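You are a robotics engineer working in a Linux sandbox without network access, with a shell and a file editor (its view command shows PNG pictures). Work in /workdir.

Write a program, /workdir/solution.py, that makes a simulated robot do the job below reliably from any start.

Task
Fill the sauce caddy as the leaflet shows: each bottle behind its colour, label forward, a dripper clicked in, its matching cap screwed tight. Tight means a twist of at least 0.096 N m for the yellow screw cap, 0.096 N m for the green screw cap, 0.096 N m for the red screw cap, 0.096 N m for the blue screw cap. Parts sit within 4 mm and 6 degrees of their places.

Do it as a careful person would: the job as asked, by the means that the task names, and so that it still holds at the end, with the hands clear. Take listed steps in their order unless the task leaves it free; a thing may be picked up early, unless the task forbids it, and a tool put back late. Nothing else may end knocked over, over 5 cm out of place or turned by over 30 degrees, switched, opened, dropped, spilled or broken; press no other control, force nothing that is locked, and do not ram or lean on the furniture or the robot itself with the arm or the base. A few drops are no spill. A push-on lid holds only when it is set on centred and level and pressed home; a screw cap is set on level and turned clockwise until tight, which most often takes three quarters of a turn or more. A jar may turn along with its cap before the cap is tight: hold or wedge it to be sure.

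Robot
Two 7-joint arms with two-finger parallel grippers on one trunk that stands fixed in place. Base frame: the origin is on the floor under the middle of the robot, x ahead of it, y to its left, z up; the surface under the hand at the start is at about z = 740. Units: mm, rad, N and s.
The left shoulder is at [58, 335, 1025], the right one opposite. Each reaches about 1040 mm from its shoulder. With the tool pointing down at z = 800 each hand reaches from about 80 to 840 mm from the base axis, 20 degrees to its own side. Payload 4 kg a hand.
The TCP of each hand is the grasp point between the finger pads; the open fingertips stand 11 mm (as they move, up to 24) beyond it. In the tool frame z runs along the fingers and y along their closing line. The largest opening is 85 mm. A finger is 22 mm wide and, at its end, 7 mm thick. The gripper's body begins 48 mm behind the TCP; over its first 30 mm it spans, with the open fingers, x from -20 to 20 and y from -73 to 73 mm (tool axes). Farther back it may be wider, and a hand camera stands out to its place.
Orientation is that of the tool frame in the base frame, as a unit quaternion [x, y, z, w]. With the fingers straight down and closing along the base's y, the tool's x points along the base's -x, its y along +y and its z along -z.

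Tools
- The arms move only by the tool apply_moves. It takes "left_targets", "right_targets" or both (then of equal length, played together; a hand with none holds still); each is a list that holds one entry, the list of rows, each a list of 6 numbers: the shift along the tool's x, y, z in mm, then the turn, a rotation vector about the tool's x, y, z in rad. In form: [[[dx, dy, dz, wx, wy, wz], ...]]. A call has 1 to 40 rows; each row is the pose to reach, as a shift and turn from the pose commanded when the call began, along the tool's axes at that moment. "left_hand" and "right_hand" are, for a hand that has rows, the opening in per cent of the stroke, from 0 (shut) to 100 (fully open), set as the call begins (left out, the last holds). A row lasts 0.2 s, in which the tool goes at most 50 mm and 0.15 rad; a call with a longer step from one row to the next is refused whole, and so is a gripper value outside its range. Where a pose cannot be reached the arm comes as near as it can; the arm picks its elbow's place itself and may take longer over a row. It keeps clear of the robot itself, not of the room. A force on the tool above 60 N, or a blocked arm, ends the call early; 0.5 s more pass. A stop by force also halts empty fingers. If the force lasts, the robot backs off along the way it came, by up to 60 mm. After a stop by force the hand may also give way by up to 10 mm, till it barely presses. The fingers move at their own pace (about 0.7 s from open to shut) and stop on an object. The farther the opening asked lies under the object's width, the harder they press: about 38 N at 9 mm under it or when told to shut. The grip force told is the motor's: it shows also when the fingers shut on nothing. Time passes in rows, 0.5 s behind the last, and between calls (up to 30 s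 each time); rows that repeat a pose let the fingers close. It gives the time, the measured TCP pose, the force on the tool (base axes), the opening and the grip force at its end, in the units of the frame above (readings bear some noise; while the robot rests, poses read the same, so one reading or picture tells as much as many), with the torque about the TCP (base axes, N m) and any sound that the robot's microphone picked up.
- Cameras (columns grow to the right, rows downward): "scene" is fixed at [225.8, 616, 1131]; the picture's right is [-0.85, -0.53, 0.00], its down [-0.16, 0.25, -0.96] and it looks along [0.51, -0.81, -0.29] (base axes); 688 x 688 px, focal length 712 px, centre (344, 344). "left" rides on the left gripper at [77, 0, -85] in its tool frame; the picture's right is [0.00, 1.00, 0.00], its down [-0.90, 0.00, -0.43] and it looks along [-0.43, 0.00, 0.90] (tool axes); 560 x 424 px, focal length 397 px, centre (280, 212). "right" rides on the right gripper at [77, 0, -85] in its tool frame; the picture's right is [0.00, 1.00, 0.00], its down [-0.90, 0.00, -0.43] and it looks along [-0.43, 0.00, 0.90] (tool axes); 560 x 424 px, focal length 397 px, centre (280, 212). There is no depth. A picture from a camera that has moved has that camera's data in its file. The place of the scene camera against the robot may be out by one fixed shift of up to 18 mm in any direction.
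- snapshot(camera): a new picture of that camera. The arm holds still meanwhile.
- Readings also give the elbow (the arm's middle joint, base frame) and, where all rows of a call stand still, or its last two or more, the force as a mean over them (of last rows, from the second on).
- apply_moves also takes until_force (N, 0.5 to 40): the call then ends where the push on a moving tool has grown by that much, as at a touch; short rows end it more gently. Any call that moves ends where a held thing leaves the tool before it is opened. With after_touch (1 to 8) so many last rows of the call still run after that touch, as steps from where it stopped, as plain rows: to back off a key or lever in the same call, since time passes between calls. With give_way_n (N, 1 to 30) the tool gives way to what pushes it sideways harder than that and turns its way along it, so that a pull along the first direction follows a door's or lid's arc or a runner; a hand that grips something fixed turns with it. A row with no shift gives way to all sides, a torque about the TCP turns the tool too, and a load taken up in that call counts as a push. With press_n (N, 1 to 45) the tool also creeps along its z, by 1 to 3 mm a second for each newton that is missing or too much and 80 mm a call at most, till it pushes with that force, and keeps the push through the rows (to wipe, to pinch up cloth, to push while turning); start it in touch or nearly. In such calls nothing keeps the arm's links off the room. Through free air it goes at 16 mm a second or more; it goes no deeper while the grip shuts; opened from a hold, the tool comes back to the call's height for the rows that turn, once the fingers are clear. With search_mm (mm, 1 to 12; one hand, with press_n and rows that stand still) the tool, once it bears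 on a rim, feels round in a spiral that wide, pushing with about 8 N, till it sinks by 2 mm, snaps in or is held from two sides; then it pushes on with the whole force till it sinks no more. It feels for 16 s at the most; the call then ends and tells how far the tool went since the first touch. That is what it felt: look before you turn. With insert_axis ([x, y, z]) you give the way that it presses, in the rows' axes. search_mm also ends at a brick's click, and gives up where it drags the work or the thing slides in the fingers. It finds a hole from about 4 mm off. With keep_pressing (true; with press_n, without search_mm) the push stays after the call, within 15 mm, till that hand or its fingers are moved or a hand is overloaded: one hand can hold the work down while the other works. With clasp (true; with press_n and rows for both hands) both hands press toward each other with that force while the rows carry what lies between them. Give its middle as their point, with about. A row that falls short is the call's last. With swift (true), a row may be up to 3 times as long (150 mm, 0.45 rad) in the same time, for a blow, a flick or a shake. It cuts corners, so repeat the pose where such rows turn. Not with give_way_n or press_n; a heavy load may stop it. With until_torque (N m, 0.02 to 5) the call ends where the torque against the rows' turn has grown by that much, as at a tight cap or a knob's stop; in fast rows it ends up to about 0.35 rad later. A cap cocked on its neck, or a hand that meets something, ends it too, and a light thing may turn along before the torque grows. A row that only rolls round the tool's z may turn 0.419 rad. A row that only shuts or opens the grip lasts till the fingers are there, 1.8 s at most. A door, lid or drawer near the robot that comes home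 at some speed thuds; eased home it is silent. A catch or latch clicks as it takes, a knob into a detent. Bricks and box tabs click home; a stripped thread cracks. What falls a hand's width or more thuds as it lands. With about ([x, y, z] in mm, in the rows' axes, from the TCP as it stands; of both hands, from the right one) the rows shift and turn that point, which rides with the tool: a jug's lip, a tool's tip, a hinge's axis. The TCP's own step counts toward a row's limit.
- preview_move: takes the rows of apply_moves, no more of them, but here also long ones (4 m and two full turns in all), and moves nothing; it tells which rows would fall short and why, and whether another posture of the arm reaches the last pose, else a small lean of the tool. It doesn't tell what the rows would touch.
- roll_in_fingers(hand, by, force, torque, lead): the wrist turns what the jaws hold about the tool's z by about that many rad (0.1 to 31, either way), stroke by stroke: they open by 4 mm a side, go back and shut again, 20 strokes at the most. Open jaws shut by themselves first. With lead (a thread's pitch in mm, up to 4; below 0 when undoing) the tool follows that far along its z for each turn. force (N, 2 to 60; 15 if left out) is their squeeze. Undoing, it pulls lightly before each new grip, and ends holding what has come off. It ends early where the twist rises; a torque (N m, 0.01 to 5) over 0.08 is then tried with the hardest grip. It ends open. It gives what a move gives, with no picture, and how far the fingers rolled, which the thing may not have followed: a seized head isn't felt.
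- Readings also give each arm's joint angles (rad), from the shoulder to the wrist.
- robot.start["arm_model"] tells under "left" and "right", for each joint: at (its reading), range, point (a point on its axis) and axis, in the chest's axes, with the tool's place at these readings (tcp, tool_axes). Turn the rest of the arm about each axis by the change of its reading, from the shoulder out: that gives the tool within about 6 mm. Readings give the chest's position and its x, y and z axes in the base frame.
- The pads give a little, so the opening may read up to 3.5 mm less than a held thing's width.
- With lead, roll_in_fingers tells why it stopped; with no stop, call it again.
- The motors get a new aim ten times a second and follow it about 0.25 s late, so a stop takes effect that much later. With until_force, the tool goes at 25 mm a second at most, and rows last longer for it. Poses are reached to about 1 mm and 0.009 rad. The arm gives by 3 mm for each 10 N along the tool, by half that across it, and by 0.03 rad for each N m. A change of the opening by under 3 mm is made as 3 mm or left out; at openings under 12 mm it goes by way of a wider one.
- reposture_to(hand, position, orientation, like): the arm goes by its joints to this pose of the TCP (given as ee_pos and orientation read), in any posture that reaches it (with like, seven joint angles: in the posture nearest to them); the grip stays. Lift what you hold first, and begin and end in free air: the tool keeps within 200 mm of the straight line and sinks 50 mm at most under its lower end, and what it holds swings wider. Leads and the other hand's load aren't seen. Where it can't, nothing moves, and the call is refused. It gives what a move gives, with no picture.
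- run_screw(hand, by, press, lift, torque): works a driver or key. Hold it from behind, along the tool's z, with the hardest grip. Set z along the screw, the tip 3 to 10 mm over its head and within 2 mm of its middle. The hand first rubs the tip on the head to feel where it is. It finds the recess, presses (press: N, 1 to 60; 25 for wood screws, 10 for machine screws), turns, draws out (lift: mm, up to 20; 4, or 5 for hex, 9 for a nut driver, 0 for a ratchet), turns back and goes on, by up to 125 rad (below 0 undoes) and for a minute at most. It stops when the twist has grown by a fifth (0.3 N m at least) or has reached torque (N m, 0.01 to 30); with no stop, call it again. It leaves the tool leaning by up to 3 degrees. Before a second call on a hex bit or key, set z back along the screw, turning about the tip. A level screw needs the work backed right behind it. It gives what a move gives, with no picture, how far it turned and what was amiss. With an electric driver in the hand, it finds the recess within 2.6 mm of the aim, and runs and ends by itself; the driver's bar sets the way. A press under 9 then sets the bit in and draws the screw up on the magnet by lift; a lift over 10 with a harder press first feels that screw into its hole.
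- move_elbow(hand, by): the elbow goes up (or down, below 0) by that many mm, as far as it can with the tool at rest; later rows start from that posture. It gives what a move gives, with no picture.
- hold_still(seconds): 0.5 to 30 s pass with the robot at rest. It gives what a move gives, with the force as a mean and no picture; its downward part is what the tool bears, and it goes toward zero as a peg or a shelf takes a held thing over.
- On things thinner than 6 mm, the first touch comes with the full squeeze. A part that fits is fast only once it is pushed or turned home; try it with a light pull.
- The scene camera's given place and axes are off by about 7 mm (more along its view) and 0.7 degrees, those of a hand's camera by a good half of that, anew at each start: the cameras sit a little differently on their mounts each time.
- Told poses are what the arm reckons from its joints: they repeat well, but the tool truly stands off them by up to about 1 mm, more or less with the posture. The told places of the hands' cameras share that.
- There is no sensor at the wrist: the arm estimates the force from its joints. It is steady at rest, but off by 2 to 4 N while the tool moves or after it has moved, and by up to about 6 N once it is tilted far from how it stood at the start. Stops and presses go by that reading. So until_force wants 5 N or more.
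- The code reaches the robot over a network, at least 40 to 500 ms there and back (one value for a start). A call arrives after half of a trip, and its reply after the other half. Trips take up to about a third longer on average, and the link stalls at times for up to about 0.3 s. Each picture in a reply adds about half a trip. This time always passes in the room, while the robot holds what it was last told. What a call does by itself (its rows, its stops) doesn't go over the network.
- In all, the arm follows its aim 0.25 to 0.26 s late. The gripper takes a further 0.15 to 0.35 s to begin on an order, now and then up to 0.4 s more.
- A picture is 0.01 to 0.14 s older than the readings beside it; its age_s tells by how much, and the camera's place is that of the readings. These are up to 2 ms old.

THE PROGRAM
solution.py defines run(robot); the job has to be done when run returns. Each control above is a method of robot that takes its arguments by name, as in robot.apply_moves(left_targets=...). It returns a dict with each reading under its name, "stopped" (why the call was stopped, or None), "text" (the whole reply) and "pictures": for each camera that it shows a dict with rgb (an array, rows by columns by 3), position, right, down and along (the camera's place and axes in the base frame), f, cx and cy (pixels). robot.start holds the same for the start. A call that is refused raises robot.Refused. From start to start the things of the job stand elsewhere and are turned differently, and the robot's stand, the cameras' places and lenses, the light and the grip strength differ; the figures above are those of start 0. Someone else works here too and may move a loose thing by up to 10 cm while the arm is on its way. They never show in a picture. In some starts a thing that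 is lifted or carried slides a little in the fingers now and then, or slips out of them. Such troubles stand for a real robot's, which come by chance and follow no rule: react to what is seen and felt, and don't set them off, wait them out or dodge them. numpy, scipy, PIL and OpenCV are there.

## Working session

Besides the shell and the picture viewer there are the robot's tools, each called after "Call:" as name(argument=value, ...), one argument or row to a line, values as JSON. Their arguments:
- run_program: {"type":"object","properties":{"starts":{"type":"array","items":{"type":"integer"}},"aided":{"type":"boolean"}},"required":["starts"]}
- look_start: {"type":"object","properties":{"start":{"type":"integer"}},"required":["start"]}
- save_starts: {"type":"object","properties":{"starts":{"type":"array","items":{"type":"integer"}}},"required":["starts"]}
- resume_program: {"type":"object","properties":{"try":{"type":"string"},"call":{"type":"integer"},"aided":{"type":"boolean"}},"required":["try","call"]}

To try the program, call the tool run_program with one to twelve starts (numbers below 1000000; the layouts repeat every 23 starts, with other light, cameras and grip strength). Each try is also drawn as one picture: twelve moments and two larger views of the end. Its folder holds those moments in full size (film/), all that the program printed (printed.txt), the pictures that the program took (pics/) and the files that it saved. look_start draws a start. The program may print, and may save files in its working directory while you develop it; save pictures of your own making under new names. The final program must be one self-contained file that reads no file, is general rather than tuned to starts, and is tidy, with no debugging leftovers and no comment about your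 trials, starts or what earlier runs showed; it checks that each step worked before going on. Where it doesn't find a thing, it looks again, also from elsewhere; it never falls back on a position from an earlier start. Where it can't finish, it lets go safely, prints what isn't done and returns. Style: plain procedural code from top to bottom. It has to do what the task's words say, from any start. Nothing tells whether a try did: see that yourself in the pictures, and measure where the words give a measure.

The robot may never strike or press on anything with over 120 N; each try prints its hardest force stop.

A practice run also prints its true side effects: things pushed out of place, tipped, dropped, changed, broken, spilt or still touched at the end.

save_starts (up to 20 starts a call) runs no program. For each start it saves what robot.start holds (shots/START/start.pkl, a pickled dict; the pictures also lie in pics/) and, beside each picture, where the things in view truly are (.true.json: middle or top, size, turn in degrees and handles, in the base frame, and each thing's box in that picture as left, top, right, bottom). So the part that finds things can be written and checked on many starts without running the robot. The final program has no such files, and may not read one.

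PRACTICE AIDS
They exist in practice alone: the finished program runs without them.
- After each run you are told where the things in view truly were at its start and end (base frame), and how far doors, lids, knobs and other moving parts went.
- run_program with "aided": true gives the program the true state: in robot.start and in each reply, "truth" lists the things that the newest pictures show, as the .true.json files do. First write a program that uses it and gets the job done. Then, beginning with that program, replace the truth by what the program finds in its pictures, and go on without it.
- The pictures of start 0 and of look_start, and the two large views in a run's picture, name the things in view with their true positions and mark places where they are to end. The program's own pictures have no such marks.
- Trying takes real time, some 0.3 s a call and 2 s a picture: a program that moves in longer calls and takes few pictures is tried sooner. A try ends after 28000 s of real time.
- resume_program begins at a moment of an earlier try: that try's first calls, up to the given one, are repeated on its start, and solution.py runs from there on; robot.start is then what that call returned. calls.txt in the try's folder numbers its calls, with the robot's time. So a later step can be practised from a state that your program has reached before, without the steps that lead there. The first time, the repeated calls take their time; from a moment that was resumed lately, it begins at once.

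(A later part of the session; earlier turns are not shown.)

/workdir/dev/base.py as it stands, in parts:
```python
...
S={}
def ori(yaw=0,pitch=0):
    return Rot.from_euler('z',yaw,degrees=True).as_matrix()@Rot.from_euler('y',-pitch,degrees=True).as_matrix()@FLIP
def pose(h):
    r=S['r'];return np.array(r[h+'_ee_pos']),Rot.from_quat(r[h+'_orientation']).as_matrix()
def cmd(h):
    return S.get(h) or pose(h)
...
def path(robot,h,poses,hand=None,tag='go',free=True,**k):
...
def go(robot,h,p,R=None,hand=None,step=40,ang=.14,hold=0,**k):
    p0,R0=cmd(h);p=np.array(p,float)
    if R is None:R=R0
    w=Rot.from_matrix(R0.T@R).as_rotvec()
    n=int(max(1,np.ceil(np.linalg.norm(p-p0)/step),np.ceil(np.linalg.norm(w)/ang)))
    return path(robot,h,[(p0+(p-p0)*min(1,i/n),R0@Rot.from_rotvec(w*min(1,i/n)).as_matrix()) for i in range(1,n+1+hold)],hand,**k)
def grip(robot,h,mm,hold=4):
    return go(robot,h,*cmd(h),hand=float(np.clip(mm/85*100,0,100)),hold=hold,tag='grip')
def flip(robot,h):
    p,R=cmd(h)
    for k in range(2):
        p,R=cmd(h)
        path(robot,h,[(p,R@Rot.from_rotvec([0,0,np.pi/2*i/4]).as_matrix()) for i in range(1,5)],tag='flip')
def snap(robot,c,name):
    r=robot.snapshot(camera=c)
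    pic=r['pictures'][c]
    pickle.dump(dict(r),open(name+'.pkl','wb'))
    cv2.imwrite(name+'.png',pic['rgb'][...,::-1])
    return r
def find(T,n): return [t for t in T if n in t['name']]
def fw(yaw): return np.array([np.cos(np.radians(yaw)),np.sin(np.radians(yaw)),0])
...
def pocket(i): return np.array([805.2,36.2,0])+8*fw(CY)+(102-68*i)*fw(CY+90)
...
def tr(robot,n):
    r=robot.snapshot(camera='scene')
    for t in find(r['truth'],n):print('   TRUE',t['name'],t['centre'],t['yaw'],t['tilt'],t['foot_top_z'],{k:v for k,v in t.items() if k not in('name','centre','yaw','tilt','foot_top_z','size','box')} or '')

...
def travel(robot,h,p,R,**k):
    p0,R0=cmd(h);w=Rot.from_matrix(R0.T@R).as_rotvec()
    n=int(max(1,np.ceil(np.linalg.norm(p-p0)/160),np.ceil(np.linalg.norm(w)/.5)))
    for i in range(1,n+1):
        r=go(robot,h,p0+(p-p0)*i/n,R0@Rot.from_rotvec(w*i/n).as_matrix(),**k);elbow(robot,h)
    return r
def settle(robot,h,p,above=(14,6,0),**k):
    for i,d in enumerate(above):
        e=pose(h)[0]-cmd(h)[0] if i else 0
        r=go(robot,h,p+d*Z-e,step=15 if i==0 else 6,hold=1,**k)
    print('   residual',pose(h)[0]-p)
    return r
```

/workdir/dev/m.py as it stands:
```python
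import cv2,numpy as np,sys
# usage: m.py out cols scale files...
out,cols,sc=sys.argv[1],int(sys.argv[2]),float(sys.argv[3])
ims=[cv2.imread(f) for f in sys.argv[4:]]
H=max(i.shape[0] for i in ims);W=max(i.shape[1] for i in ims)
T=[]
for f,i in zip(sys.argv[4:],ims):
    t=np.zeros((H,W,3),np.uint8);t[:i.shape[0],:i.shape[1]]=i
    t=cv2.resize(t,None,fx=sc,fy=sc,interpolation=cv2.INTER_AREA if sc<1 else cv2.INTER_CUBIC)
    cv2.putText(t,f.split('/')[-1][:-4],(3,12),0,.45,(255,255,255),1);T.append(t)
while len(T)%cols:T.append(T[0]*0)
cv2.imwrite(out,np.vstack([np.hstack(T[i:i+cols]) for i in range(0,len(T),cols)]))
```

```bash
cd /workdir; grep -v -E "leaflet|\[6[0-9][0-9]\.0,|residual|elbow" runs/009_start0/printed.txt | sed -E 's/ T \[[^]]*\]//' | cut -c1-170 | sed -n '6,8p;13,32p;36,52p'; cd runs/009_start0; python3 ../../dev/m.py /workdir/tmp/a.png 3 1 d0_0.png d0_2.png d0_3.png d0_4.png d0_5.png d1_5.png
```

```text
grip r [647.1 -18.2 784.2] err [-0.7  -0.32  0.3 ] [-0.09  0.17 -0.15] F [0.0, 4.0, 1.2] w 13.7 37.7 t 123.0  
go r [647.1 -18.5 810.8] err [-0.45 -0.26  0.8 ] [-0.02  0.18  0.  ] F [-0.2, 0.1, -1.4] w 13.7 37.3 t 124.3  
go r [647.2 -18.7 951.1] err [-0.35 -0.46  1.1 ] [0.15 0.2  0.19] F [2.9, 2.1, -0.7] w 13.7 37.9 t 125.8  
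go r [808.2  67.  910.5] err [ 0.24 -0.34 -0.5 ] [ 0.07 -0.12  0.12] F [-0.8, 1.2, 3.5] w 13.7 37.8 t 131.8  
go r [805.8  67.2 906.4] err [-0.99 -0.26 -0.1 ] [ 0.03 -0.13  0.23] F [0.3, 1.7, 1.9] w 13.7 38.1 t 132.8  
go r [806.1  67.  904.4] err [-0.69 -0.46  0.4 ] [ 0.03 -0.13  0.23] F [0.9, 1.6, 3.1] w 13.7 37.9 t 134.1  
go r [806.3  67.1 901.3] err [-0.49 -0.36 -0.2 ] [ 0.07 -0.12  0.12] F [1.2, 2.7, 2.9] w 13.7 37.6 t 135.2  
go r [806.5  67.3 899.3] err [-0.29 -0.16  0.3 ] [ 0.07 -0.12  0.12] F [0.4, 2.3, 2.2] w 13.7 38.2 t 136.4  
go r [806.1  67.3 896.2] err [-0.69 -0.16 -0.3 ] [ 0.07 -0.12  0.12] F [-0.5, 0.9, 2.6] w 13.7 37.5 t 137.6  
go r [806.5  67.3 895.6] err [-0.29 -0.16  1.6 ] [ 0.09 -0.27  0.14] F [-0.6, -0.1, 3.7] w 13.7 37.1 t 138.7  
go r [806.6  67.2 895.6] err [-0.19 -0.26  4.1 ] [ 0.11 -0.37  0.13] F [-0.9, -0.4, 5.7] w 13.7 37.7 t 139.9  
go r [806.9  67.2 895.5] err [ 0.11 -0.26  6.5 ] [ 0.24 -0.46  0.16] F [-1.8, -0.9, 8.8] w 13.7 37.7 t 141.1  
go r [807.2  67.1 895.5] err [ 0.41 -0.36  9.  ] [ 0.26 -0.61  0.17] F [-2.2, -1.2, 10.7] w 13.7 38.1 t 142.2  
go r [807.4  67.2 895.5] err [ 0.61 -0.26 11.5 ] [ 0.28 -0.71  0.17] F [-2.8, -2.1, 13.5] w 13.7 37.5 t 143.4  
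   TRUE white dripper [814.0, 71.0, 871.0] 20.0 1 [859.0, 883.0] 
go r [806.7  67.2 895.6] err [-0.09 -0.26  0.6 ] [ 0.03 -0.17  0.25] F [1.7, 1.2, 3.4] w 13.7 37.8 t 144.4  
grip r [806.4  67.  894.9] err [-0.39 -0.46 -0.1 ] [ 0.03 -0.17  0.25] F [-0.7, 1.9, 0.1] w 24.1 0.1 t 146.3  
go r [806.4  66.7 924.6] err [-0.39 -0.76 -0.4 ] [ 0.03 -0.17  0.25] F [0.9, 0.8, -2.3] w 24.1 0.1 t 147.5  
   TRUE sauce caddy [804.0, 36.0, 758.0] -92.0 0 [740.0, 776.0] 
go r [806.2  66.7 949.4] err [-0.59 -0.76 -0.6 ] [ 0.03 -0.17  0.25] F [-1.6, 1.4, -0.3] w 24.1 0.0 t 148.6  
go r [732.9   1.  925.1] err [-1.12 -0.61  0.1 ] [ 0.08 -0.04  0.27] F [0.9, -0.4, 0.5] w 24.1 0.0 t 149.9  
go r [660.3 -65.  900.4] err [-0.95 -0.76  0.4 ] [ 0.45 -0.12  0.16] F [-0.3, 1.0, -0.7] w 24.1 0.0 t 151.1  
go r [661.2 -65.  795.7] err [-0.05 -0.76 -0.8 ] [0.21 0.06 0.09] F [0.2, 0.6, 2.1] w 24.1 0.0 t 153.3  
go r [660.7 -64.9 950.6] err [-0.55 -0.66  0.6 ] [0.32 0.08 0.13] F [0.9, 2.2, -0.4] w 13.7 37.5 t 159.8  
go r [801.3 -68.8 949.1] err [-0.11 -0.69 -0.9 ] [0.1  0.17 0.07] F [-0.7, 1.7, 0.8] w 13.7 37.8 t 161.2  
go r [776.3 -74.9 919.1] err [-0.96 -0.32 -0.9 ] [0.21 0.18 0.11] F [-0.1, 1.7, 0.3] w 13.7 37.8 t 162.1  
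go r [801.4 -68.8 916.7] err [-0.01 -0.69 -1.3 ] [0.17 0.18 0.21] F [-2.0, 0.6, 1.3] w 13.7 38.1 t 163.3  
go r [801.6 -67.4 911.7] err [ 0.18  0.02 -0.6 ] [0.19 0.03 0.22] F [-0.4, 1.3, 0.5] w 13.7 38.2 t 164.3  
go r [800.9 -67.7 905.9] err [-0.33  0.42 -0.7 ] [0.22 0.08 0.1 ] F [-1.6, 0.9, 1.5] w 13.7 37.8 t 165.3  
go r [801.5 -69.  896. ] err [ 0.27 -0.88  9.4 ] [ 0.29 -0.43  0.11] F [0.6, 0.3, 1.1] w 13.7 37.4 t 168.4 row 10 (right hand): the force on the tool change 
go r [802.8 -69.  894.8] err [ 1.57 -0.88 18.8 ] [ 0.45 -1.03 -0.1 ] F [-4.3, 0.5, 20.1] w 13.7 37.9 t 170.9  ['heard: snap']
   TRUE white dripper [813.0, 71.0, 871.0] 20.0 0 [859.0, 883.0] 
   TRUE white dripper [810.0, -66.0, 870.0] 15.0 0 [858.0, 882.0] 
go r [801.3 -68.5 895. ] err [ 0.07 -0.38  0.  ] [ 0.04 -0.2   0.02] F [1.4, 1.2, 0.3] w 13.7 38.4 t 172.1  
grip r [801.1 -68.3 895.1] err [-0.13 -0.18  0.1 ] [-0.11  0.14 -0.02] F [-0.7, 1.1, 0.4] w 24.1 0.0 t 174.0  
go r [801.2 -68.5 924.8] err [-0.03 -0.38 -0.2 ] [-0.11  0.14 -0.02] F [0.8, 0.4, 0.3] w 24.1 0.1 t 175.2  
   TRUE sauce caddy [804.0, 36.0, 758.0] -92.0 0 [740.0, 776.0] 
go r [801.1 -68.6 949.8] err [-0.13 -0.48 -0.2 ] [-0.07  0.15 -0.12] F [1.0, 1.2, -1.2] w 24.1 0.0 t 176.2  
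go r [717.4 -20.7 924.1] err [-0.09 -0.52 -0.9 ] [ 0.04  0.12 -0.1 ] F [-0.5, 1.5, 0.7] w 24.1 0.1 t 178.1  
go r [633.7  27.  900.1] err [-0.05 -0.76  0.1 ] [ 0.27 -0.04 -0.02] F [0.6, 0.6, 0.8] w 24.1 0.0 t 179.2  
```

View /workdir/tmp/a.png

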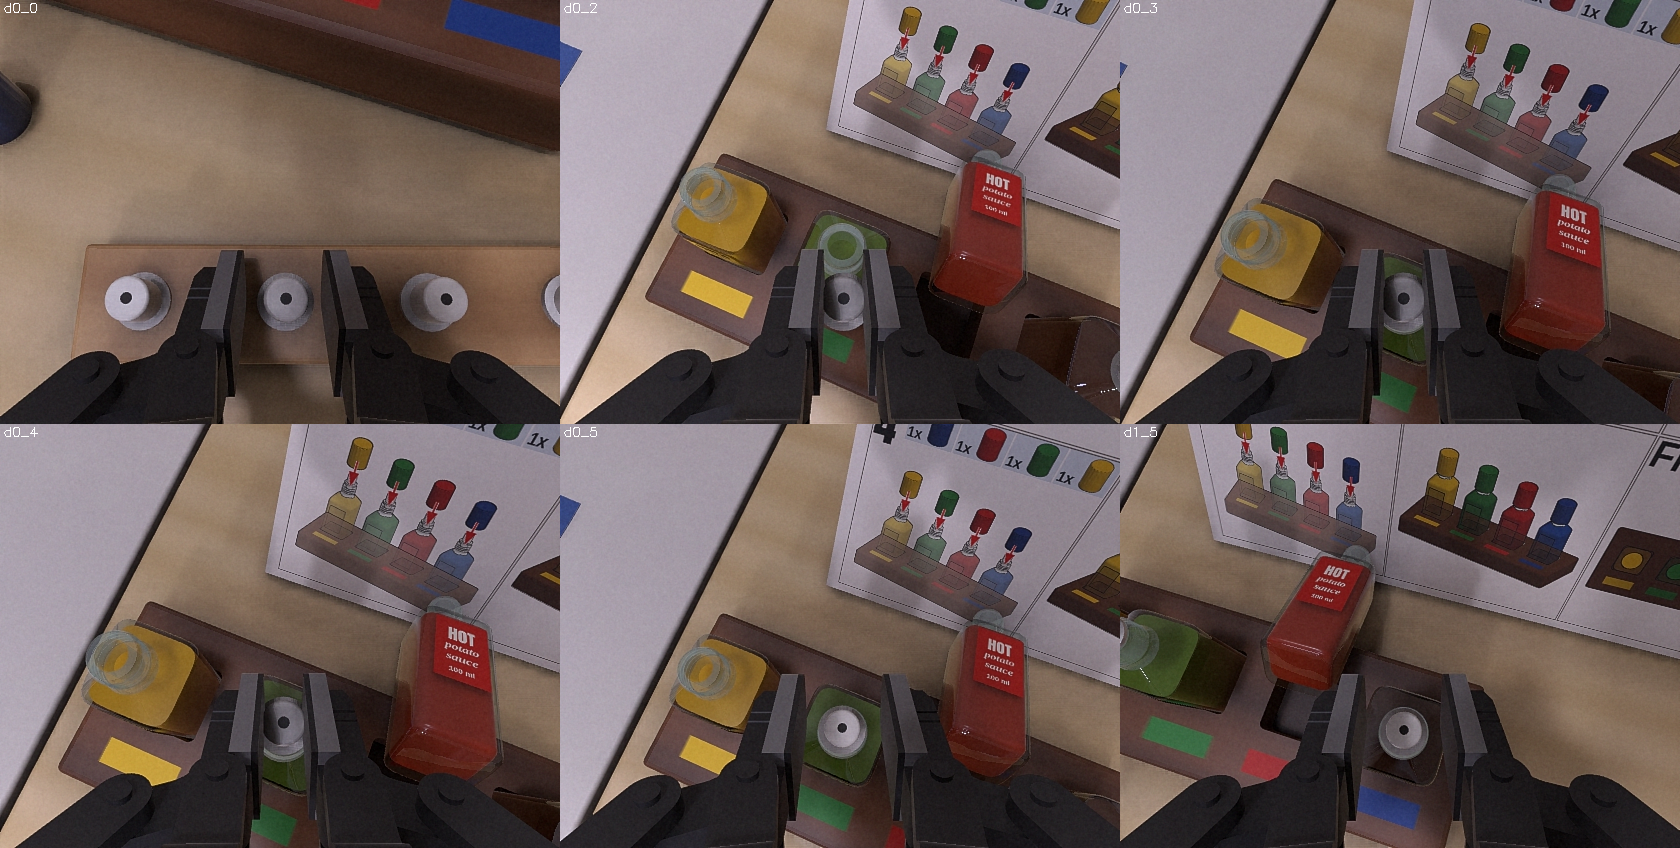

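```bash
cd /workdir; tail -4 runs/009_start0/calls.txt; cat dev/base.py > solution.py; cat >> solution.py <<'E'
def turn(robot,h,c,y0,y1,t,dz=0,n=None,back=6,**k):
    n=n or int(np.ceil(abs(y1-y0)/7))
    return path(robot,h,[(c-back*fw(y0+(y1-y0)*i/n)+Z*dz*i/n,ori(y0+(y1-y0)*i/n,t)) for i in range(1,n+1)],free=False,tag='turn %d'%y1,**k)
def run(robot):
    S['r']=robot.hold_still(seconds=.5)
    h='right';t=42
    p=np.array([695,126.2,0])-6*fw(25)
    go(robot,h,cmd(h)[0]*[1,1,0]+950*Z)
    travel(robot,h,p+950*Z,ori(25,t),hand=44/.85)
    settle(robot,h,p+778*Z,above=(25,0))
    snap(robot,h,'c0')
    grip(robot,h,0,5)
    go(robot,h,p+950*Z)
    y=50;c=pocket(3)+[0,.5,0]
    q=c-6*fw(y)
    travel(robot,h,q+950*Z,ori(y,t))
    settle(robot,h,q+924*Z,above=(12,5,0))
    snap(robot,h,'c1')
    go(robot,h,cmd(h)[0]-45*Z,step=2,until_force=8,free=False)
    snap(robot,h,'c2');tr(robot,'blue screw')
    z=pose(h)[0][2]-4
    go(robot,h,q+z*Z,free=False)
    for s in range(9):
        for a in (50,20,-10)[:2]:
            turn(robot,h,c+z*Z,a,a-30,t,dz=-.2);z-=.2
            r=S['r'];print('    Mtool %.2f'%(np.array(r[h+'_ft_torque'])@pose(h)[1][:,2]))
        tr(robot,'blue')
        snap(robot,h,'s%d'%s)
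        if abs(np.array(r[h+'_ft_torque'])@pose(h)[1][:,2])>.2:break
        zz=pose(h)[0][2]
        go(robot,h,(c-6*fw(-10))+zz*Z,free=False,hand=38/.85,hold=3,tag='open')
        turn(robot,h,c+zz*Z,-10,50,t)
        grip(robot,h,0,4)
        z=zz-4
    tr(robot,'caddy')
E
```

```text
159 204.1 s apply_moves
160 205.2 s apply_moves
161 205.3 s snapshot
162 205.4 s snapshot
```

Call:
resume_program(
  try="runs/009_start0",
  call=160,
  aided=true,
)

```text
start 0: the program ran to its end; ended at 316 s after 83 calls; force stops 0; side effects: sc cap3 is still touched; picture: runs/010_start0/film.png
truly, at the start (base frame, mm): sauce caddy middle [804.0, 36.0, 758.0], turned -92.0 degrees; yellow-label bottle middle [731.0, -277.0, 798.0], turned -76.0 degrees; green-label bottle middle [642.0, -189.0, 798.0], turned -106.0 degrees; red-label bottle middle [758.0, -201.0, 798.0], turned -66.0 degrees; blue-label bottle middle [663.0, -316.0, 798.0], turned -108.0 degrees; white dripper middle [640.0, 30.0, 760.0], turned 17.0 degrees; yellow screw cap middle [572.0, 40.0, 757.0], turned 6.0 degrees; white dripper middle [654.0, -16.0, 760.0], turned 17.0 degrees; green screw cap middle [564.0, -133.0, 757.0], turned 11.0 degrees; white dripper middle [668.0, -62.0, 760.0], turned 17.0 degrees; red screw cap middle [565.0, 122.0, 757.0], turned 18.0 degrees; white dripper middle [682.0, -108.0, 760.0], turned 17.0 degrees; blue screw cap middle [694.0, 126.0, 757.0], turned -4.0 degrees; dripper stand middle [661.0, -39.0, 748.0], turned -73.0 degrees
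truly, at the end (base frame, mm): sauce caddy middle [804.0, 37.0, 758.0], turned -92.0 degrees; yellow-label bottle middle [816.0, 139.0, 808.0], turned -92.0 degrees; green-label bottle middle [813.0, 71.0, 808.0], turned -92.0 degrees; red-label bottle middle [877.0, 1.0, 790.0], turned -90.0 degrees; blue-label bottle middle [809.0, -65.0, 808.0], turned -92.0 degrees; white dripper middle [816.0, 138.0, 871.0], turned 33.0 degrees; yellow screw cap middle [572.0, 40.0, 757.0], turned 6.0 degrees; white dripper middle [813.0, 71.0, 871.0], turned 20.0 degrees; green screw cap middle [564.0, -133.0, 757.0], turned 11.0 degrees; white dripper middle [809.0, -65.0, 870.0], turned 15.0 degrees; red screw cap middle [565.0, 122.0, 757.0], turned 18.0 degrees; white dripper middle [682.0, -107.0, 760.0], turned 17.0 degrees; blue screw cap middle [809.0, -65.0, 872.0], turned -164.0 degrees; dripper stand middle [661.0, -38.0, 748.0], turned -73.0 degrees; sauce caddy leaflet middle [1014.0, -88.0, 873.0], turned -90.0 degrees
.    3.8 ] [ 0.08 -0.12 -0.16] F [-2.5, -0.3, 3.6] T [-0.02, -0.19, -0.11] w 28.0 38.0 t 289.6  
    Mtool 0.09
   TRUE blue-label bottle [809.0, -65.0, 808.0] -93.0 0 [750.0, 866.0] 
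   TRUE blue screw cap [809.0, -65.0, 873.0] -44.0 0 [855.0, 890.0] 
open r [802.8 -64.6 896.6] err [-0.43 -0.1   0.  ] [ 0.14 -0.27 -0.02] F [-0.2, 1.6, 0.1] T [-0.1, -0.02, -0.22] w 38.1 0.2 t 291.2  
turn 50 r [805.5 -70.3 896.6] err [ 0.22 -0.17  0.  ] [-0.05 -0.05  0.03] F [-1.4, 0.8, -0.1] T [-0.08, -0.24, -0.25] w 38.1 0.1 t 293.6  
grip r [805.1 -70.5 896. ] err [-0.18 -0.37 -0.6 ] [ 0.05 -0.01  0.07] F [-1.5, 1.1, 1.1] T [-0.23, -0.12, -0.23] w 28.8 37.7 t 295.6  
turn 20 r [803.5 -68.  895.6] err [ 0.   -0.41  3.2 ] [ 0.03 -0.17  0.25] F [-0.3, 0.9, 4.6] T [-0.3, 0.37, -0.3] w 28.8 37.6 t 297.1  
    Mtool 0.12
turn -10 r [803.3 -65.4 895.9] err [ 0.07 -0.9   3.7 ] [-0.16 -0.24  0.11] F [-0.3, -2.7, 4.9] T [0.18, 0.26, 0.21] w 28.8 37.4 t 298.7  
    Mtool -0.07
   TRUE blue-label bottle [809.0, -65.0, 808.0] -93.0 0 [750.0, 866.0] 
   TRUE blue screw cap [809.0, -65.0, 872.0] -104.0 0 [855.0, 889.0] 
open r [802.8 -64.9 895.4] err [-0.43 -0.4  -0.5 ] [-0.12 -0.25  0.01] F [-0.7, -1.4, 1.2] T [0.24, 0.05, 0.12] w 37.5 0.0 t 300.3  
turn 50 r [805.6 -70.  894.4] err [ 0.32  0.13 -1.5 ] [0.1  0.13 0.12] F [0.0, 0.4, 0.7] T [-0.12, -0.03, -0.26] w 37.5 0.2 t 303.4  
grip r [805.5 -70.  894.5] err [ 0.22  0.13 -1.4 ] [0.14 0.15 0.02] F [0.0, 0.0, 0.9] T [-0.14, -0.07, -0.26] w 28.8 37.8 t 306.1  
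turn 20 r [804.1 -67.8 894.5] err [ 0.6  -0.21  2.8 ] [ 0.07 -0.12  0.12] F [0.8, 0.4, 4.4] T [-0.26, 0.4, -0.31] w 28.8 37.6 t 307.6  
    Mtool 0.16
turn -10 r [803.7 -65.6 894.4] err [ 0.47 -1.1   2.9 ] [ 0.14 -0.27 -0.02] F [-2.4, 1.1, 4.3] T [-0.31, -0.14, -0.21] w 28.8 37.9 t 309.2  
    Mtool -0.03
   TRUE blue-label bottle [809.0, -65.0, 808.0] -93.0 0 [750.0, 866.0] 
   TRUE blue screw cap [809.0, -65.0, 872.0] -164.0 0 [854.0, 889.0] 
open r [803.3 -64.1 894.1] err [ 0.07  0.4  -0.3 ] [-0.09 -0.21  0.27] F [-0.6, 3.3, 0.3] T [-0.32, -0.11, -0.35] w 38.4 0.0 t 310.8  
turn 50 r [804.9 -70.  893.7] err [-0.38  0.13 -0.7 ] [0.1  0.13 0.12] F [-0.5, 1.7, 1.3] T [-0.31, -0.1, -0.36] w 38.4 0.0 t 313.3  
grip r [805.1 -70.2 894. ] err [-0.18 -0.07 -0.4 ] [0.18 0.06 0.01] F [-0.5, 1.6, 1.6] T [-0.28, -0.14, -0.39] w 28.0 37.4 t 315.4  
   TRUE sauce caddy [804.0, 37.0, 758.0] -92.0 0 [740.0, 776.0] 
   TRUE sauce caddy leaflet [1014.0, -88.0, 873.0] -90.0 0 [740.0, 1005.0]
```

```bash
cd /workdir; grep -E "^turn (20|-10)|screw|Mtool|heard|force on" runs/010_start0/printed.txt | cut -c1-170 | head -36; cd runs/010_start0; python3 ../../dev/m.py /workdir/tmp/a.png 3 1 c0.png c1.png s8.png
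```

```text
go r [805.5 -69.8 903.6] err [ 0.14  0.17 24.3 ] [0. 0. 0.] F [0.9, -0.3, 2.3] T [-0.04, 0.17, -0.07] w 28.3 38.0 t 229.5 row 16 (right hand): the force on the tool chang
   TRUE blue screw cap [808.0, -65.0, 883.0] 20.0 0 [866.0, 900.0] 
turn 20 r [802.8 -68.2 899. ] err [-0.7  -0.61 -0.4 ] [-0.27 -0.07  0.01] F [0.5, 1.3, 0.9] T [-0.03, 0.18, -0.27] w 28.3 37.7 t 232.0  
    Mtool 0.22
turn -10 r [802.6 -65.1 899.2] err [-0.63 -0.6   0.  ] [-0.45 -0.32 -0.11] F [-2.1, 1.8, 1.0] T [-0.08, -0.14, -0.16] w 28.3 38.4 t 233.7  
    Mtool 0.08
   TRUE blue screw cap [808.0, -65.0, 879.0] -40.0 1 [861.0, 896.0] 
turn 20 r [803.5 -68.2 899.2] err [ 0.   -0.61  4.2 ] [ 0.05 -0.27  0.24] F [-0.1, 0.9, 3.9] T [-0.18, 0.0, -0.18] w 28.8 37.1 t 241.9  
    Mtool 0.02
turn -10 r [803.1 -65.3 899. ] err [-0.13 -0.8   4.2 ] [-0.13 -0.35  0.01] F [-2.2, -1.5, 5.4] T [0.11, -0.03, 0.07] w 28.8 37.7 t 243.5  
    Mtool 0.02
   TRUE blue screw cap [808.0, -65.0, 875.0] -104.0 0 [858.0, 892.0] 
turn 20 r [803.7 -68.2 898.4] err [ 0.2  -0.61  3.6 ] [ 0.11 -0.11  0.02] F [0.5, -1.9, 4.1] T [0.02, 0.09, 0.09] w 28.8 38.1 t 251.1  
    Mtool -0.03
turn -10 r [803.2 -65.5 898.3] err [-0.03 -1.    3.7 ] [ 0.03 -0.26 -0.06] F [0.1, -1.5, 5.2] T [0.18, 0.1, -0.01] w 28.8 37.4 t 252.8  
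    Mtool 0.11
   TRUE blue screw cap [808.0, -65.0, 874.0] -164.0 0 [857.0, 892.0] 
turn 20 r [803.7 -68.2 898.3] err [ 0.2  -0.61  4.2 ] [-0.14 -0.16  0.04] F [-0.1, -0.6, 2.8] T [-0.17, 0.06, -0.11] w 28.0 37.5 t 260.3  
    Mtool -0.01
turn -10 r [803.5 -65.7 898.1] err [ 0.27 -1.2   4.2 ] [-0.23 -0.24 -0.04] F [-0.4, -1.9, 4.3] T [-0.16, -0.02, 0.05] w 28.0 38.0 t 261.9  
    Mtool -0.14
   TRUE blue screw cap [808.0, -65.0, 874.0] 136.0 0 [857.0, 891.0] 
turn 20 r [803.6 -68.5 898. ] err [ 0.1  -0.91  4.1 ] [-0.02 -0.25  0.08] F [0.4, 0.7, 5.1] T [-0.18, 0.24, -0.17] w 28.8 37.9 t 269.5  
    Mtool 0.07
turn -10 r [803.5 -65.8 897.8] err [ 0.27 -1.3   4.1 ] [-0.05 -0.21  0.16] F [0.8, -1.1, 3.6] T [-0.05, 0.1, 0.0] w 28.8 37.6 t 271.1  
    Mtool -0.04
   TRUE blue screw cap [809.0, -65.0, 873.0] 76.0 0 [856.0, 891.0] 
turn 20 r [803.7 -68.6 897.1] err [ 0.2  -1.01  3.5 ] [ 0.03 -0.17  0.25] F [0.7, 0.5, 4.8] T [-0.27, 0.35, -0.23] w 28.8 38.3 t 278.7  
    Mtool 0.08
turn -10 r [803.7 -66.  897.2] err [ 0.47 -1.5   3.8 ] [ 0.04 -0.37  0.2 ] F [-0.7, 1.0, 3.6] T [-0.15, 0.11, -0.16] w 28.8 37.9 t 280.3  
    Mtool 0.01
   TRUE blue screw cap [808.0, -65.0, 873.0] 16.0 0 [856.0, 890.0] 
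turn 20 r [803.4 -68.1 896.7] err [-0.1  -0.51  3.7 ] [ 0.17 -0.1   0.16] F [-1.9, 0.6, 3.3] T [-0.2, 0.01, -0.41] w 28.0 38.4 t 288.0  
    Mtool 0.18
turn -10 r [803.6 -65.5 896.6] err [ 0.37 -1.    3.8 ] [ 0.08 -0.12 -0.16] F [-2.5, -0.3, 3.6] T [-0.02, -0.19, -0.11] w 28.0 38.0 t 289.6  
    Mtool 0.09
```

View /workdir/tmp/a.png

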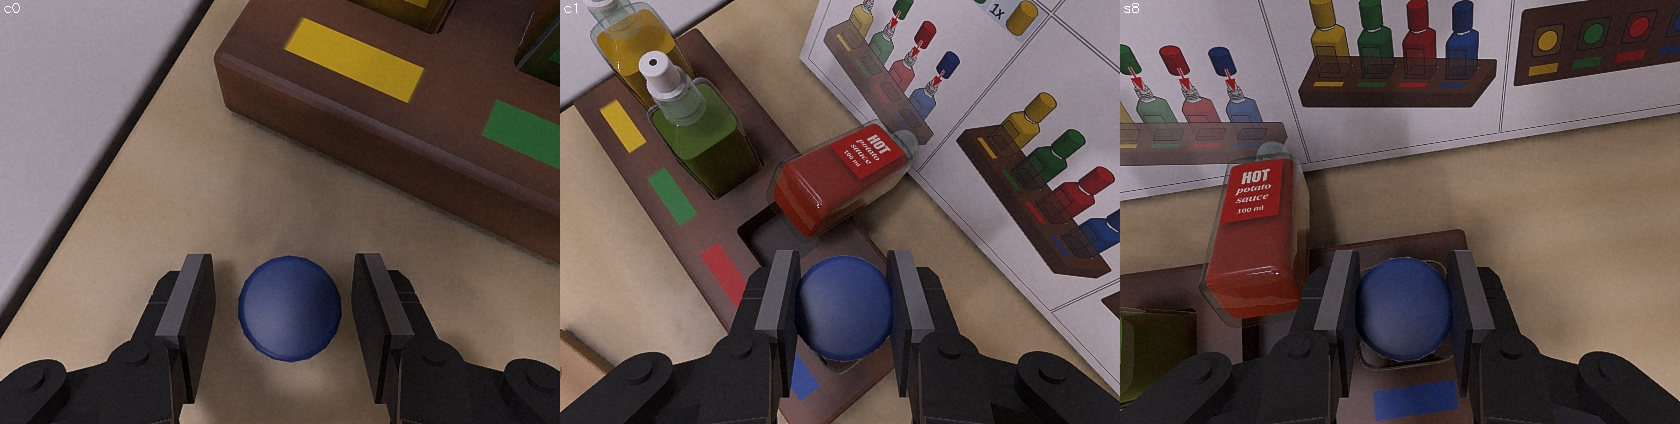

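```bash
cd /workdir; tail -3 runs/010_start0/calls.txt; cat >> dev/base.py <<'E'
def turn(robot,h,c,y0,y1,t,dz=0,n=None,back=6,**k):
    n=n or int(np.ceil(abs(y1-y0)/7))
    return path(robot,h,[(c-back*fw(y0+(y1-y0)*i/n)+Z*dz*i/n,ori(y0+(y1-y0)*i/n,t)) for i in range(1,n+1)],free=False,tag='turn %d'%y1,**k)
E
cat dev/base.py > solution.py; cat >> solution.py <<'E'
def run(robot):
    S['r']=robot.hold_still(seconds=.5)
    h='right';t=42
    c=pocket(3)+[0,.5,0];z=pose(h)[0][2]-1
    for s in range(7):
        for a in (50,35,20,5):
            turn(robot,h,c+z*Z,a,a-15,t,dz=-.1);z-=.1
            r=robot.snapshot(camera='scene')['truth']
            print('     TRUE',[(q['centre'],q['yaw']) for n in('blue screw','blue-label','sauce caddy') for q in find(r,n)[:1]])
        zz=pose(h)[0][2]
        go(robot,h,(c-6*fw(-10))+zz*Z,free=False,hand=38/.85,hold=3,tag='open')
        turn(robot,h,c+zz*Z,-10,50,t)
        grip(robot,h,0,4)
        z=zz-1
    grip(robot,h,38)
E
```

```text
241 313.3 s apply_moves
242 315.4 s apply_moves
243 315.5 s snapshot
```

Call:
resume_program(
  try="runs/010_start0",
  call=242,
  aided=true,
)

```text
start 0: the program ran to its end; ended at 397 s after 79 calls; force stops 0; side effects: none; picture: runs/011_start0/film.png
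truly, at the start (base frame, mm): sauce caddy middle [804.0, 36.0, 758.0], turned -92.0 degrees; yellow-label bottle middle [731.0, -277.0, 798.0], turned -76.0 degrees; green-label bottle middle [642.0, -189.0, 798.0], turned -106.0 degrees; red-label bottle middle [758.0, -201.0, 798.0], turned -66.0 degrees; blue-label bottle middle [663.0, -316.0, 798.0], turned -108.0 degrees; white dripper middle [640.0, 30.0, 760.0], turned 17.0 degrees; yellow screw cap middle [572.0, 40.0, 757.0], turned 6.0 degrees; white dripper middle [654.0, -16.0, 760.0], turned 17.0 degrees; green screw cap middle [564.0, -133.0, 757.0], turned 11.0 degrees; white dripper middle [668.0, -62.0, 760.0], turned 17.0 degrees; red screw cap middle [565.0, 122.0, 757.0], turned 18.0 degrees; white dripper middle [682.0, -108.0, 760.0], turned 17.0 degrees; blue screw cap middle [694.0, 126.0, 757.0], turned -4.0 degrees; dripper stand middle [661.0, -39.0, 748.0], turned -73.0 degrees
truly, at the end (base frame, mm): sauce caddy middle [803.0, 36.0, 758.0], turned -93.0 degrees; yellow-label bottle middle [816.0, 138.0, 808.0], turned -93.0 degrees; green-label bottle middle [813.0, 71.0, 808.0], turned -93.0 degrees; red-label bottle middle [877.0, 0.0, 789.0], turned -91.0 degrees; blue-label bottle middle [806.0, -66.0, 808.0], turned -95.0 degrees; white dripper middle [816.0, 138.0, 871.0], turned 33.0 degrees; yellow screw cap middle [572.0, 40.0, 757.0], turned 6.0 degrees; white dripper middle [813.0, 71.0, 871.0], turned 19.0 degrees; green screw cap middle [564.0, -133.0, 757.0], turned 11.0 degrees; red screw cap middle [565.0, 122.0, 757.0], turned 18.0 degrees; white dripper middle [682.0, -107.0, 760.0], turned 17.0 degrees; blue screw cap middle [806.0, -66.0, 869.0], turned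 -47.0 degrees; dripper stand middle [661.0, -38.0, 748.0], turned -73.0 degrees; sauce caddy leaflet middle [1014.0, -88.0, 873.0], turned -90.0 degrees
     TRUE [([806.0, -65.0, 870.0], -48.0), ([806.0, -66.0, 808.0], -95.0), ([803.0, 36.0, 758.0], -93.0)]
turn 5 r [802.7 -66.8 894.1] err [-0.46 -0.74  1.7 ] [-0.4  -0.15  0.86] F [-1.1, -3.7, 2.4] T [0.06, -0.11, 0.46] w 28.8 38.0 t 377.6  
     TRUE [([806.0, -65.0, 870.0], -48.0), ([807.0, -65.0, 808.0], -95.0), ([803.0, 36.0, 758.0], -93.0)]
turn -10 r [804.7 -66.1 894.3] err [ 1.47 -1.6   2.  ] [-0.38 -0.08  0.4 ] F [2.2, -3.2, 3.2] T [0.02, 0.08, 0.36] w 28.3 37.7 t 378.9  
     TRUE [([806.0, -65.0, 870.0], -47.0), ([806.0, -65.0, 808.0], -95.0), ([803.0, 36.0, 758.0], -93.0)]
open r [802.7 -63.  893.9] err [-0.53  1.5  -0.4 ] [-0.43 -0.11 -0.12] F [-1.8, 1.4, -0.2] T [-0.05, -0.2, -0.19] w 38.1 0.0 t 380.4  
turn 50 r [804.1 -67.8 894.4] err [-1.18  2.33  0.1 ] [-0.18  0.12  0.16] F [0.4, 1.0, 1.6] T [-0.26, 0.18, -0.24] w 38.1 0.1 t 382.7  
grip r [804.7 -68.5 894.3] err [-0.58  1.63  0.  ] [-0.09  0.04  0.05] F [0.5, 1.3, 3.1] T [-0.3, 0.2, -0.26] w 28.3 38.0 t 384.7  
turn 35 r [804.9 -68.  894.1] err [0.68 0.98 0.9 ] [-0.39 -0.47  0.48] F [3.7, 1.6, 1.3] T [-0.29, -0.02, -0.06] w 28.3 37.3 t 385.8  
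     TRUE [([806.0, -66.0, 870.0], -48.0), ([807.0, -66.0, 808.0], -95.0), ([803.0, 36.0, 758.0], -93.0)]
turn 20 r [804.9 -67.1 894.5] err [1.4  0.49 1.4 ] [-0.02 -0.18  0.71] F [3.3, -0.6, 2.6] T [-0.12, 0.2, 0.44] w 28.3 37.5 t 387.1  
     TRUE [([805.0, -66.0, 870.0], -48.0), ([806.0, -66.0, 808.0], -95.0), ([803.0, 36.0, 758.0], -93.0)]
turn 5 r [802.8 -66.6 894.6] err [-0.36 -0.54  1.6 ] [-0.31 -0.4   0.65] F [-0.6, -3.0, 3.1] T [0.12, 0.01, 0.53] w 28.8 38.1 t 388.4  
     TRUE [([806.0, -65.0, 870.0], -48.0), ([806.0, -66.0, 808.0], -95.0), ([803.0, 36.0, 758.0], -93.0)]
turn -10 r [804.3 -66.1 894.7] err [ 1.07 -1.6   1.8 ] [-0.61 -0.31  0.31] F [1.3, -1.8, 3.2] T [-0.12, -0.05, 0.26] w 28.3 37.9 t 389.7  
     TRUE [([805.0, -65.0, 870.0], -48.0), ([806.0, -66.0, 808.0], -95.0), ([803.0, 36.0, 758.0], -93.0)]
open r [801.9 -62.8 894.3] err [-1.33  1.7  -0.4 ] [-0.21 -0.09 -0.03] F [-0.3, 2.1, -0.1] T [-0.15, -0.02, -0.15] w 38.1 0.1 t 391.1  
turn 50 r [804.8 -68.2 895.3] err [-0.48  1.93  0.6 ] [-0.11 -0.12  0.27] F [1.5, 2.3, 0.9] T [-0.29, 0.19, -0.1] w 38.1 0.0 t 393.5  
grip r [804.6 -68.7 894.5] err [-0.68  1.43 -0.2 ] [-0.07 -0.11  0.17] F [1.2, 1.7, 0.1] T [-0.18, 0.14, -0.07] w 28.3 37.7 t 395.5  
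grip r [804.6 -68.7 894.5] err [-0.68  1.43 -0.2 ] [-0.07 -0.11  0.17] F [1.0, 1.9, 0.1] T [-0.22, 0.11, -0.08] w 38.4 0.1 t 397.4
```

```bash
cd /workdir; grep -v -E "^open|^turn 50" runs/011_start0/printed.txt | sed -E 's/r \[[^]]*\] err//; s/\.0([],)])/\1/g' | awk '/^turn/{printf "%s",$0;next}{print}' | cut -c1-260 | grep -v ^grip
```

```text
turn 35  [-0.52 -0.42  1.3 ] [ 0.06 -0.13  0.03] F [0.9, -0.4, 2.9] T [-0.01, 0.13, -0.08] w 28.0 38.1 t 317.7       TRUE [([808, -65, 871], -179), ([808, -65, 808], -94), ([804, 37, 758], -92)]
turn 20  [-0.6  -0.41  1.4 ] [ 0.07 -0.12  0.12] F [0.3, 0.3, 3.3] T [-0.19, 0.15, -0.25] w 28.0 37.9 t 319.0       TRUE [([808, -65, 871], 166), ([808, -65, 808], -95), ([804, 37, 758], -92)]
turn 5  [-0.46 -0.14  1.4 ] [-0.26 -0.25  0.18] F [-0.8, -0.2, 3.8] T [-0.06, 0.05, -0.23] w 28.0 37.7 t 320.2       TRUE [([808, -64, 871], 151), ([808, -65, 808], -94), ([804, 37, 758], -92)]
turn -10  [-0.13 -0.5   1.4 ] [-0.16 -0.24  0.11] F [-0.3, 0.5, 2.1] T [-0.24, 0.06, -0.28] w 28.0 37.6 t 321.5       TRUE [([808, -65, 871], 136), ([808, -65, 808], -95), ([804, 37, 758], -92)]
turn 35  [-0.22  0.58  1.4 ] [-0.04 -0.17 -0.01] F [2.3, 0.9, 4.6] T [-0.1, 0.39, -0.14] w 28.8 37.7 t 330.1       TRUE [([807, -65, 871], 121), ([808, -65, 808], -94), ([804, 37, 758], -92)]
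turn 20  [ 0.1  -0.01  1.6 ] [-0.01 -0.29  0.1 ] F [0.2, 0.8, 2.4] T [0.03, 0.03, -0.22] w 28.8 37.5 t 331.4       TRUE [([807, -65, 871], 106), ([808, -65, 808], -94), ([804, 37, 758], -92)]
turn 5  [ 0.44 -0.24  1.8 ] [-0.17 -0.4  -0.03] F [0.8, -0.3, 3.9] T [-0.07, 0.19, -0.1] w 28.8 37.9 t 332.6       TRUE [([807, -65, 871], 91), ([808, -65, 808], -94), ([804, 37, 758], -92)]
turn -10  [ 0.27 -0.2   1.9 ] [-0.36 -0.33  0.29] F [1.7, -0.4, 4.1] T [0.02, 0.15, -0.08] w 28.8 38.1 t 333.9       TRUE [([807, -64, 871], 76), ([808, -65, 808], -94), ([804, 37, 758], -92)]
turn 35  [-0.72  0.08  1.  ] [-0.15 -0.2  -0.04] F [1.8, -0.4, 1.9] T [-0.17, 0.05, -0.08] w 28.8 37.7 t 341.1       TRUE [([807, -65, 871], 61), ([808, -65, 808], -94), ([804, 37, 758], -92)]
turn 20  [-0.2   0.09  1.1 ] [-0.12 -0.26  0.04] F [1.6, -1.1, 3.6] T [-0.08, 0.21, -0.04] w 28.8 37.6 t 342.4       TRUE [([807, -65, 870], 46), ([808, -65, 808], -94), ([804, 37, 758], -92)]
turn 5  [-0.26 -0.34  1.2 ] [-0.3  -0.25  0.28] F [-0.1, -0.6, 3.9] T [-0.03, -0.08, -0.12] w 28.8 37.4 t 343.6       TRUE [([807, -65, 870], 31), ([808, -65, 808], -94), ([804, 37, 758], -92)]
turn -10  [-0.33 -0.4   1.1 ] [-0.42 -0.33  0.14] F [-1.1, -2.2, 3.8] T [0.04, -0.09, 0.11] w 28.8 37.8 t 344.9       TRUE [([807, -64, 870], 16), ([808, -65, 808], -94), ([804, 37, 758], -92)]
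turn 35  [-0.42  0.38  0.7 ] [-0.15 -0.2  -0.04] F [1.8, -0.5, 2.3] T [-0.1, 0.08, -0.12] w 28.0 38.0 t 352.2       TRUE [([807, -65, 870], 1), ([808, -65, 808], -94), ([804, 37, 758], -92)]
turn 20  [-0.2   0.49  0.8 ] [-0.2  -0.32  0.27] F [0.1, -0.3, 1.1] T [-0.09, -0.26, -0.25] w 28.0 38.4 t 353.4       TRUE [([807, -65, 870], -14), ([808, -65, 808], -94), ([804, 37, 758], -92)]
turn 5  [-0.06  0.26  0.8 ] [-0.4  -0.36  0.24] F [0.7, -1.5, 4.4] T [0.01, -0.03, -0.03] w 28.0 38.1 t 354.8       TRUE [([807, -64, 870], -29), ([808, -65, 808], -94), ([804, 37, 758], -92)]
turn -10  [-0.03 -0.5   0.8 ] [-0.38 -0.59  0.29] F [1.4, -1.2, 2.9] T [-0.16, -0.17, -0.03] w 28.0 38.1 t 356.1       TRUE [([807, -64, 870], -43), ([808, -65, 808], -95), ([804, 37, 758], -92)]
turn 35  [1.08 0.78 0.8 ] [-0.25 -0.7   0.63] F [5.4, -0.1, 1.9] T [-0.21, 0.11, 0.26] w 28.3 37.5 t 364.4       TRUE [([807, -66, 870], -47), ([808, -66, 808], -95), ([804, 37, 758], -92)]
turn 20  [1.   0.59 1.2 ] [-0.06 -0.34  0.58] F [4.3, -0.2, -1] T [0.05, -0.11, 0.34] w 28.3 37.3 t 365.6       TRUE [([806, -65, 870], -48), ([806, -66, 808], -95), ([803, 36, 758], -93)]
turn 5  [-0.26 -0.64  1.6 ] [-0.1  -0.24  0.73] F [-0.1, -1.6, 0.7] T [-0.02, -0.03, 0.34] w 28.8 37.7 t 366.9       TRUE [([807, -65, 870], -48), ([807, -65, 808], -95), ([803, 36, 758], -93)]
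turn -10  [ 1.77 -1.6   1.8 ] [-0.38 -0.44  0.65] F [2.3, 0.6, 1.4] T [-0.29, -0.11, 0] w 28.3 38.0 t 368.1       TRUE [([806, -65, 870], -47), ([806, -65, 808], -95), ([803, 36, 758], -93)]
turn 35  [0.48 0.88 1.  ] [-0.32 -0.56  0.36] F [4.6, 1.7, 1.7] T [-0.36, 0.14, 0.1] w 28.3 38.2 t 375.1       TRUE [([807, -66, 870], -48), ([807, -66, 808], -95), ([803, 36, 758], -93)]
turn 20  [1.2  0.69 1.4 ] [-0.38 -0.24  0.69] F [4.5, 0.2, 2] T [-0.11, 0.13, 0.31] w 28.3 37.7 t 376.4       TRUE [([806, -65, 870], -48), ([806, -66, 808], -95), ([803, 36, 758], -93)]
turn 5  [-0.46 -0.74  1.7 ] [-0.4  -0.15  0.86] F [-1.1, -3.7, 2.4] T [0.06, -0.11, 0.46] w 28.8 38.0 t 377.6       TRUE [([806, -65, 870], -48), ([807, -65, 808], -95), ([803, 36, 758], -93)]
turn -10  [ 1.47 -1.6   2.  ] [-0.38 -0.08  0.4 ] F [2.2, -3.2, 3.2] T [0.02, 0.08, 0.36] w 28.3 37.7 t 378.9       TRUE [([806, -65, 870], -47), ([806, -65, 808], -95), ([803, 36, 758], -93)]
turn 35  [0.68 0.98 0.9 ] [-0.39 -0.47  0.48] F [3.7, 1.6, 1.3] T [-0.29, -0.02, -0.06] w 28.3 37.3 t 385.8       TRUE [([806, -66, 870], -48), ([807, -66, 808], -95), ([803, 36, 758], -93)]
turn 20  [1.4  0.49 1.4 ] [-0.02 -0.18  0.71] F [3.3, -0.6, 2.6] T [-0.12, 0.2, 0.44] w 28.3 37.5 t 387.1       TRUE [([805, -66, 870], -48), ([806, -66, 808], -95), ([803, 36, 758], -93)]
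turn 5  [-0.36 -0.54  1.6 ] [-0.31 -0.4   0.65] F [-0.6, -3, 3.1] T [0.12, 0.01, 0.53] w 28.8 38.1 t 388.4       TRUE [([806, -65, 870], -48), ([806, -66, 808], -95), ([803, 36, 758], -93)]
turn -10  [ 1.07 -1.6   1.8 ] [-0.61 -0.31  0.31] F [1.3, -1.8, 3.2] T [-0.12, -0.05, 0.26] w 28.3 37.9 t 389.7       TRUE [([805, -65, 870], -48), ([806, -66, 808], -95), ([803, 36, 758], -93)]
```

```bash
cd /workdir; grep -c heard runs/011_start0/printed.txt; cat dev/base.py > solution.py; cat >> solution.py <<'E'
def run(robot):
    S['r']=robot.start
    h='right'
    go(robot,'left',[300,300,1250])
    flip(robot,h)
    c=robot.start['pictures']['scene']
    p=np.array([480,170,930.]);a=np.degrees(np.arctan2(*(p-c['position'])[1::-1]))
    travel(robot,h,p,ori(a+90,0));grip(robot,h,52);snap(robot,'scene','side')
    travel(robot,h,p,ori(a,0));snap(robot,'scene','front52');grip(robot,h,24);snap(robot,'scene','front24')
E
```

```text
0
```

Call:
run_program(
  starts=[0],
)

```text
start 0: the program ran to its end; ended at 19 s after 15 calls; force stops 0; side effects: none; picture: runs/012_start0/film.png
truly, at the start (base frame, mm): sauce caddy middle [804.0, 36.0, 758.0], turned -92.0 degrees; yellow-label bottle middle [731.0, -277.0, 798.0], turned -76.0 degrees; green-label bottle middle [642.0, -189.0, 798.0], turned -106.0 degrees; red-label bottle middle [758.0, -201.0, 798.0], turned -66.0 degrees; blue-label bottle middle [663.0, -316.0, 798.0], turned -108.0 degrees; white dripper middle [640.0, 30.0, 760.0], turned 17.0 degrees; yellow screw cap middle [572.0, 40.0, 757.0], turned 6.0 degrees; white dripper middle [654.0, -16.0, 760.0], turned 17.0 degrees; green screw cap middle [564.0, -133.0, 757.0], turned 11.0 degrees; white dripper middle [668.0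, -62.0, 760.0], turned 17.0 degrees; red screw cap middle [565.0, 122.0, 757.0], turned 18.0 degrees; white dripper middle [682.0, -108.0, 760.0], turned 17.0 degrees; blue screw cap middle [694.0, 126.0, 757.0], turned -4.0 degrees; dripper stand middle [661.0, -39.0, 748.0], turned -73.0 degrees
truly, at the end (base frame, mm): sauce caddy middle [804.0, 36.0, 758.0], turned -92.0 degrees; yellow-label bottle middle [731.0, -277.0, 798.0], turned -76.0 degrees; green-label bottle middle [642.0, -189.0, 798.0], turned -106.0 degrees; red-label bottle middle [758.0, -201.0, 798.0], turned -66.0 degrees; blue-label bottle middle [663.0, -316.0, 798.0], turned -108.0 degrees; white dripper middle [640.0, 30.0, 760.0], turned 17.0 degrees; yellow screw cap middle [572.0, 40.0, 757.0], turned 6.0 degrees; white dripper middle [654.0, -16.0, 760.0], turned 17.0 degrees; green screw cap middle [564.0, -133.0, 757.0], turned 11.0 degrees; white dripper middle [668.0, -62.0, 760.0], turned 17.0 degrees; red screw cap middle [565.0, 122.0, 757.0], turned 18.0 degrees; white dripper middle [682.0, -108.0, 760.0], turned 17.0 degrees; blue screw cap middle [694.0, 126.0, 757.0], turned -4.0 degrees; dripper stand middle [661.0, -39.0, 748.0], turned -73.0 degrees
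go l [ 300.3  299.8 1250.6] err [ 0.3 -0.2  0.6] [-0.11 -0.34  0.11] F [-0.7, -0.4, -0.5] T [0.06, -0.4, -0.09] w 85.1 0.1 t 2.2  
flip r [ 514.8 -171.6 1002.9] err [-0.5  0.2  0.1] [-0.   -0.11 -0.05] F [-0.8, 1.1, 1.5] T [-0.18, -0.3, 0.02] w 85.1 0.0 t 3.8  
flip r [ 515.4 -171.5 1003.4] err [0.1 0.3 0.6] [-0.23 -0.23 -0.23] F [-2.7, 1.5, 0.3] T [-0.27, -0.54, -0.07] w 85.1 0.1 t 5.6  
go r [503.8 -57.6 978.8] err [0.27 0.27 0.27] [ 0.01 -0.08  0.05] F [-1.1, 1.5, 0.4] T [-0.15, -0.37, -0.07] w 85.1 0.0 t 7.0  
go r [492.1  56.2 953.5] err [ 0.33  0.13 -0.77] [-0.46 -0.   -0.3 ] F [-2.7, -0.1, 0.5] T [-0.01, -0.59, -0.02] w 85.1 0.2 t 8.2  
go r [479.8 169.7 929.3] err [-0.2 -0.3 -0.7] [-0.05 -0.25 -0.14] F [0.2, -1.2, -0.3] T [0.16, -0.13, 0.08] w 85.1 0.0 t 9.5  
grip r [479.8 169.6 929.2] err [-0.2 -0.4 -0.8] [ 0.06 -0.22 -0.25] F [0.3, -1.7, -0.3] T [0.23, -0.12, 0.07] w 52.4 0.0 t 11.6  
go r [480.3 170.1 929.6] err [ 0.3  0.1 -0.4] [ 0.01 -0.23  0.04] F [-2.6, 1.8, -0.1] T [-0.26, -0.5, -0.02] w 52.4 0.0 t 12.9  
go r [480.4 170.4 929.8] err [ 0.4  0.4 -0.2] [ 0.08 -0.24 -0.08] F [0.7, 0.0, 0.8] T [0.06, -0.18, 0.02] w 52.4 0.0 t 14.2  
go r [480.4 170.1 929.4] err [ 0.4  0.1 -0.6] [-0.07 -0.22 -0.1 ] F [-1.3, 0.6, 1.1] T [-0.1, -0.4, 0.04] w 52.4 0.1 t 15.3  
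go r [480.1 169.9 929.6] err [ 0.1 -0.1 -0.4] [-0.02 -0.26 -0.1 ] F [1.2, 0.2, 0.0] T [-0.04, 0.09, -0.02] w 52.4 0.0 t 16.6  
grip r [480.2 169.9 929.8] err [ 0.2 -0.1 -0.2] [-0.02 -0.26  0.06] F [1.1, 0.2, -0.1] T [-0.06, 0.05, -0.01] w 24.4 0.1 t 19.0
```

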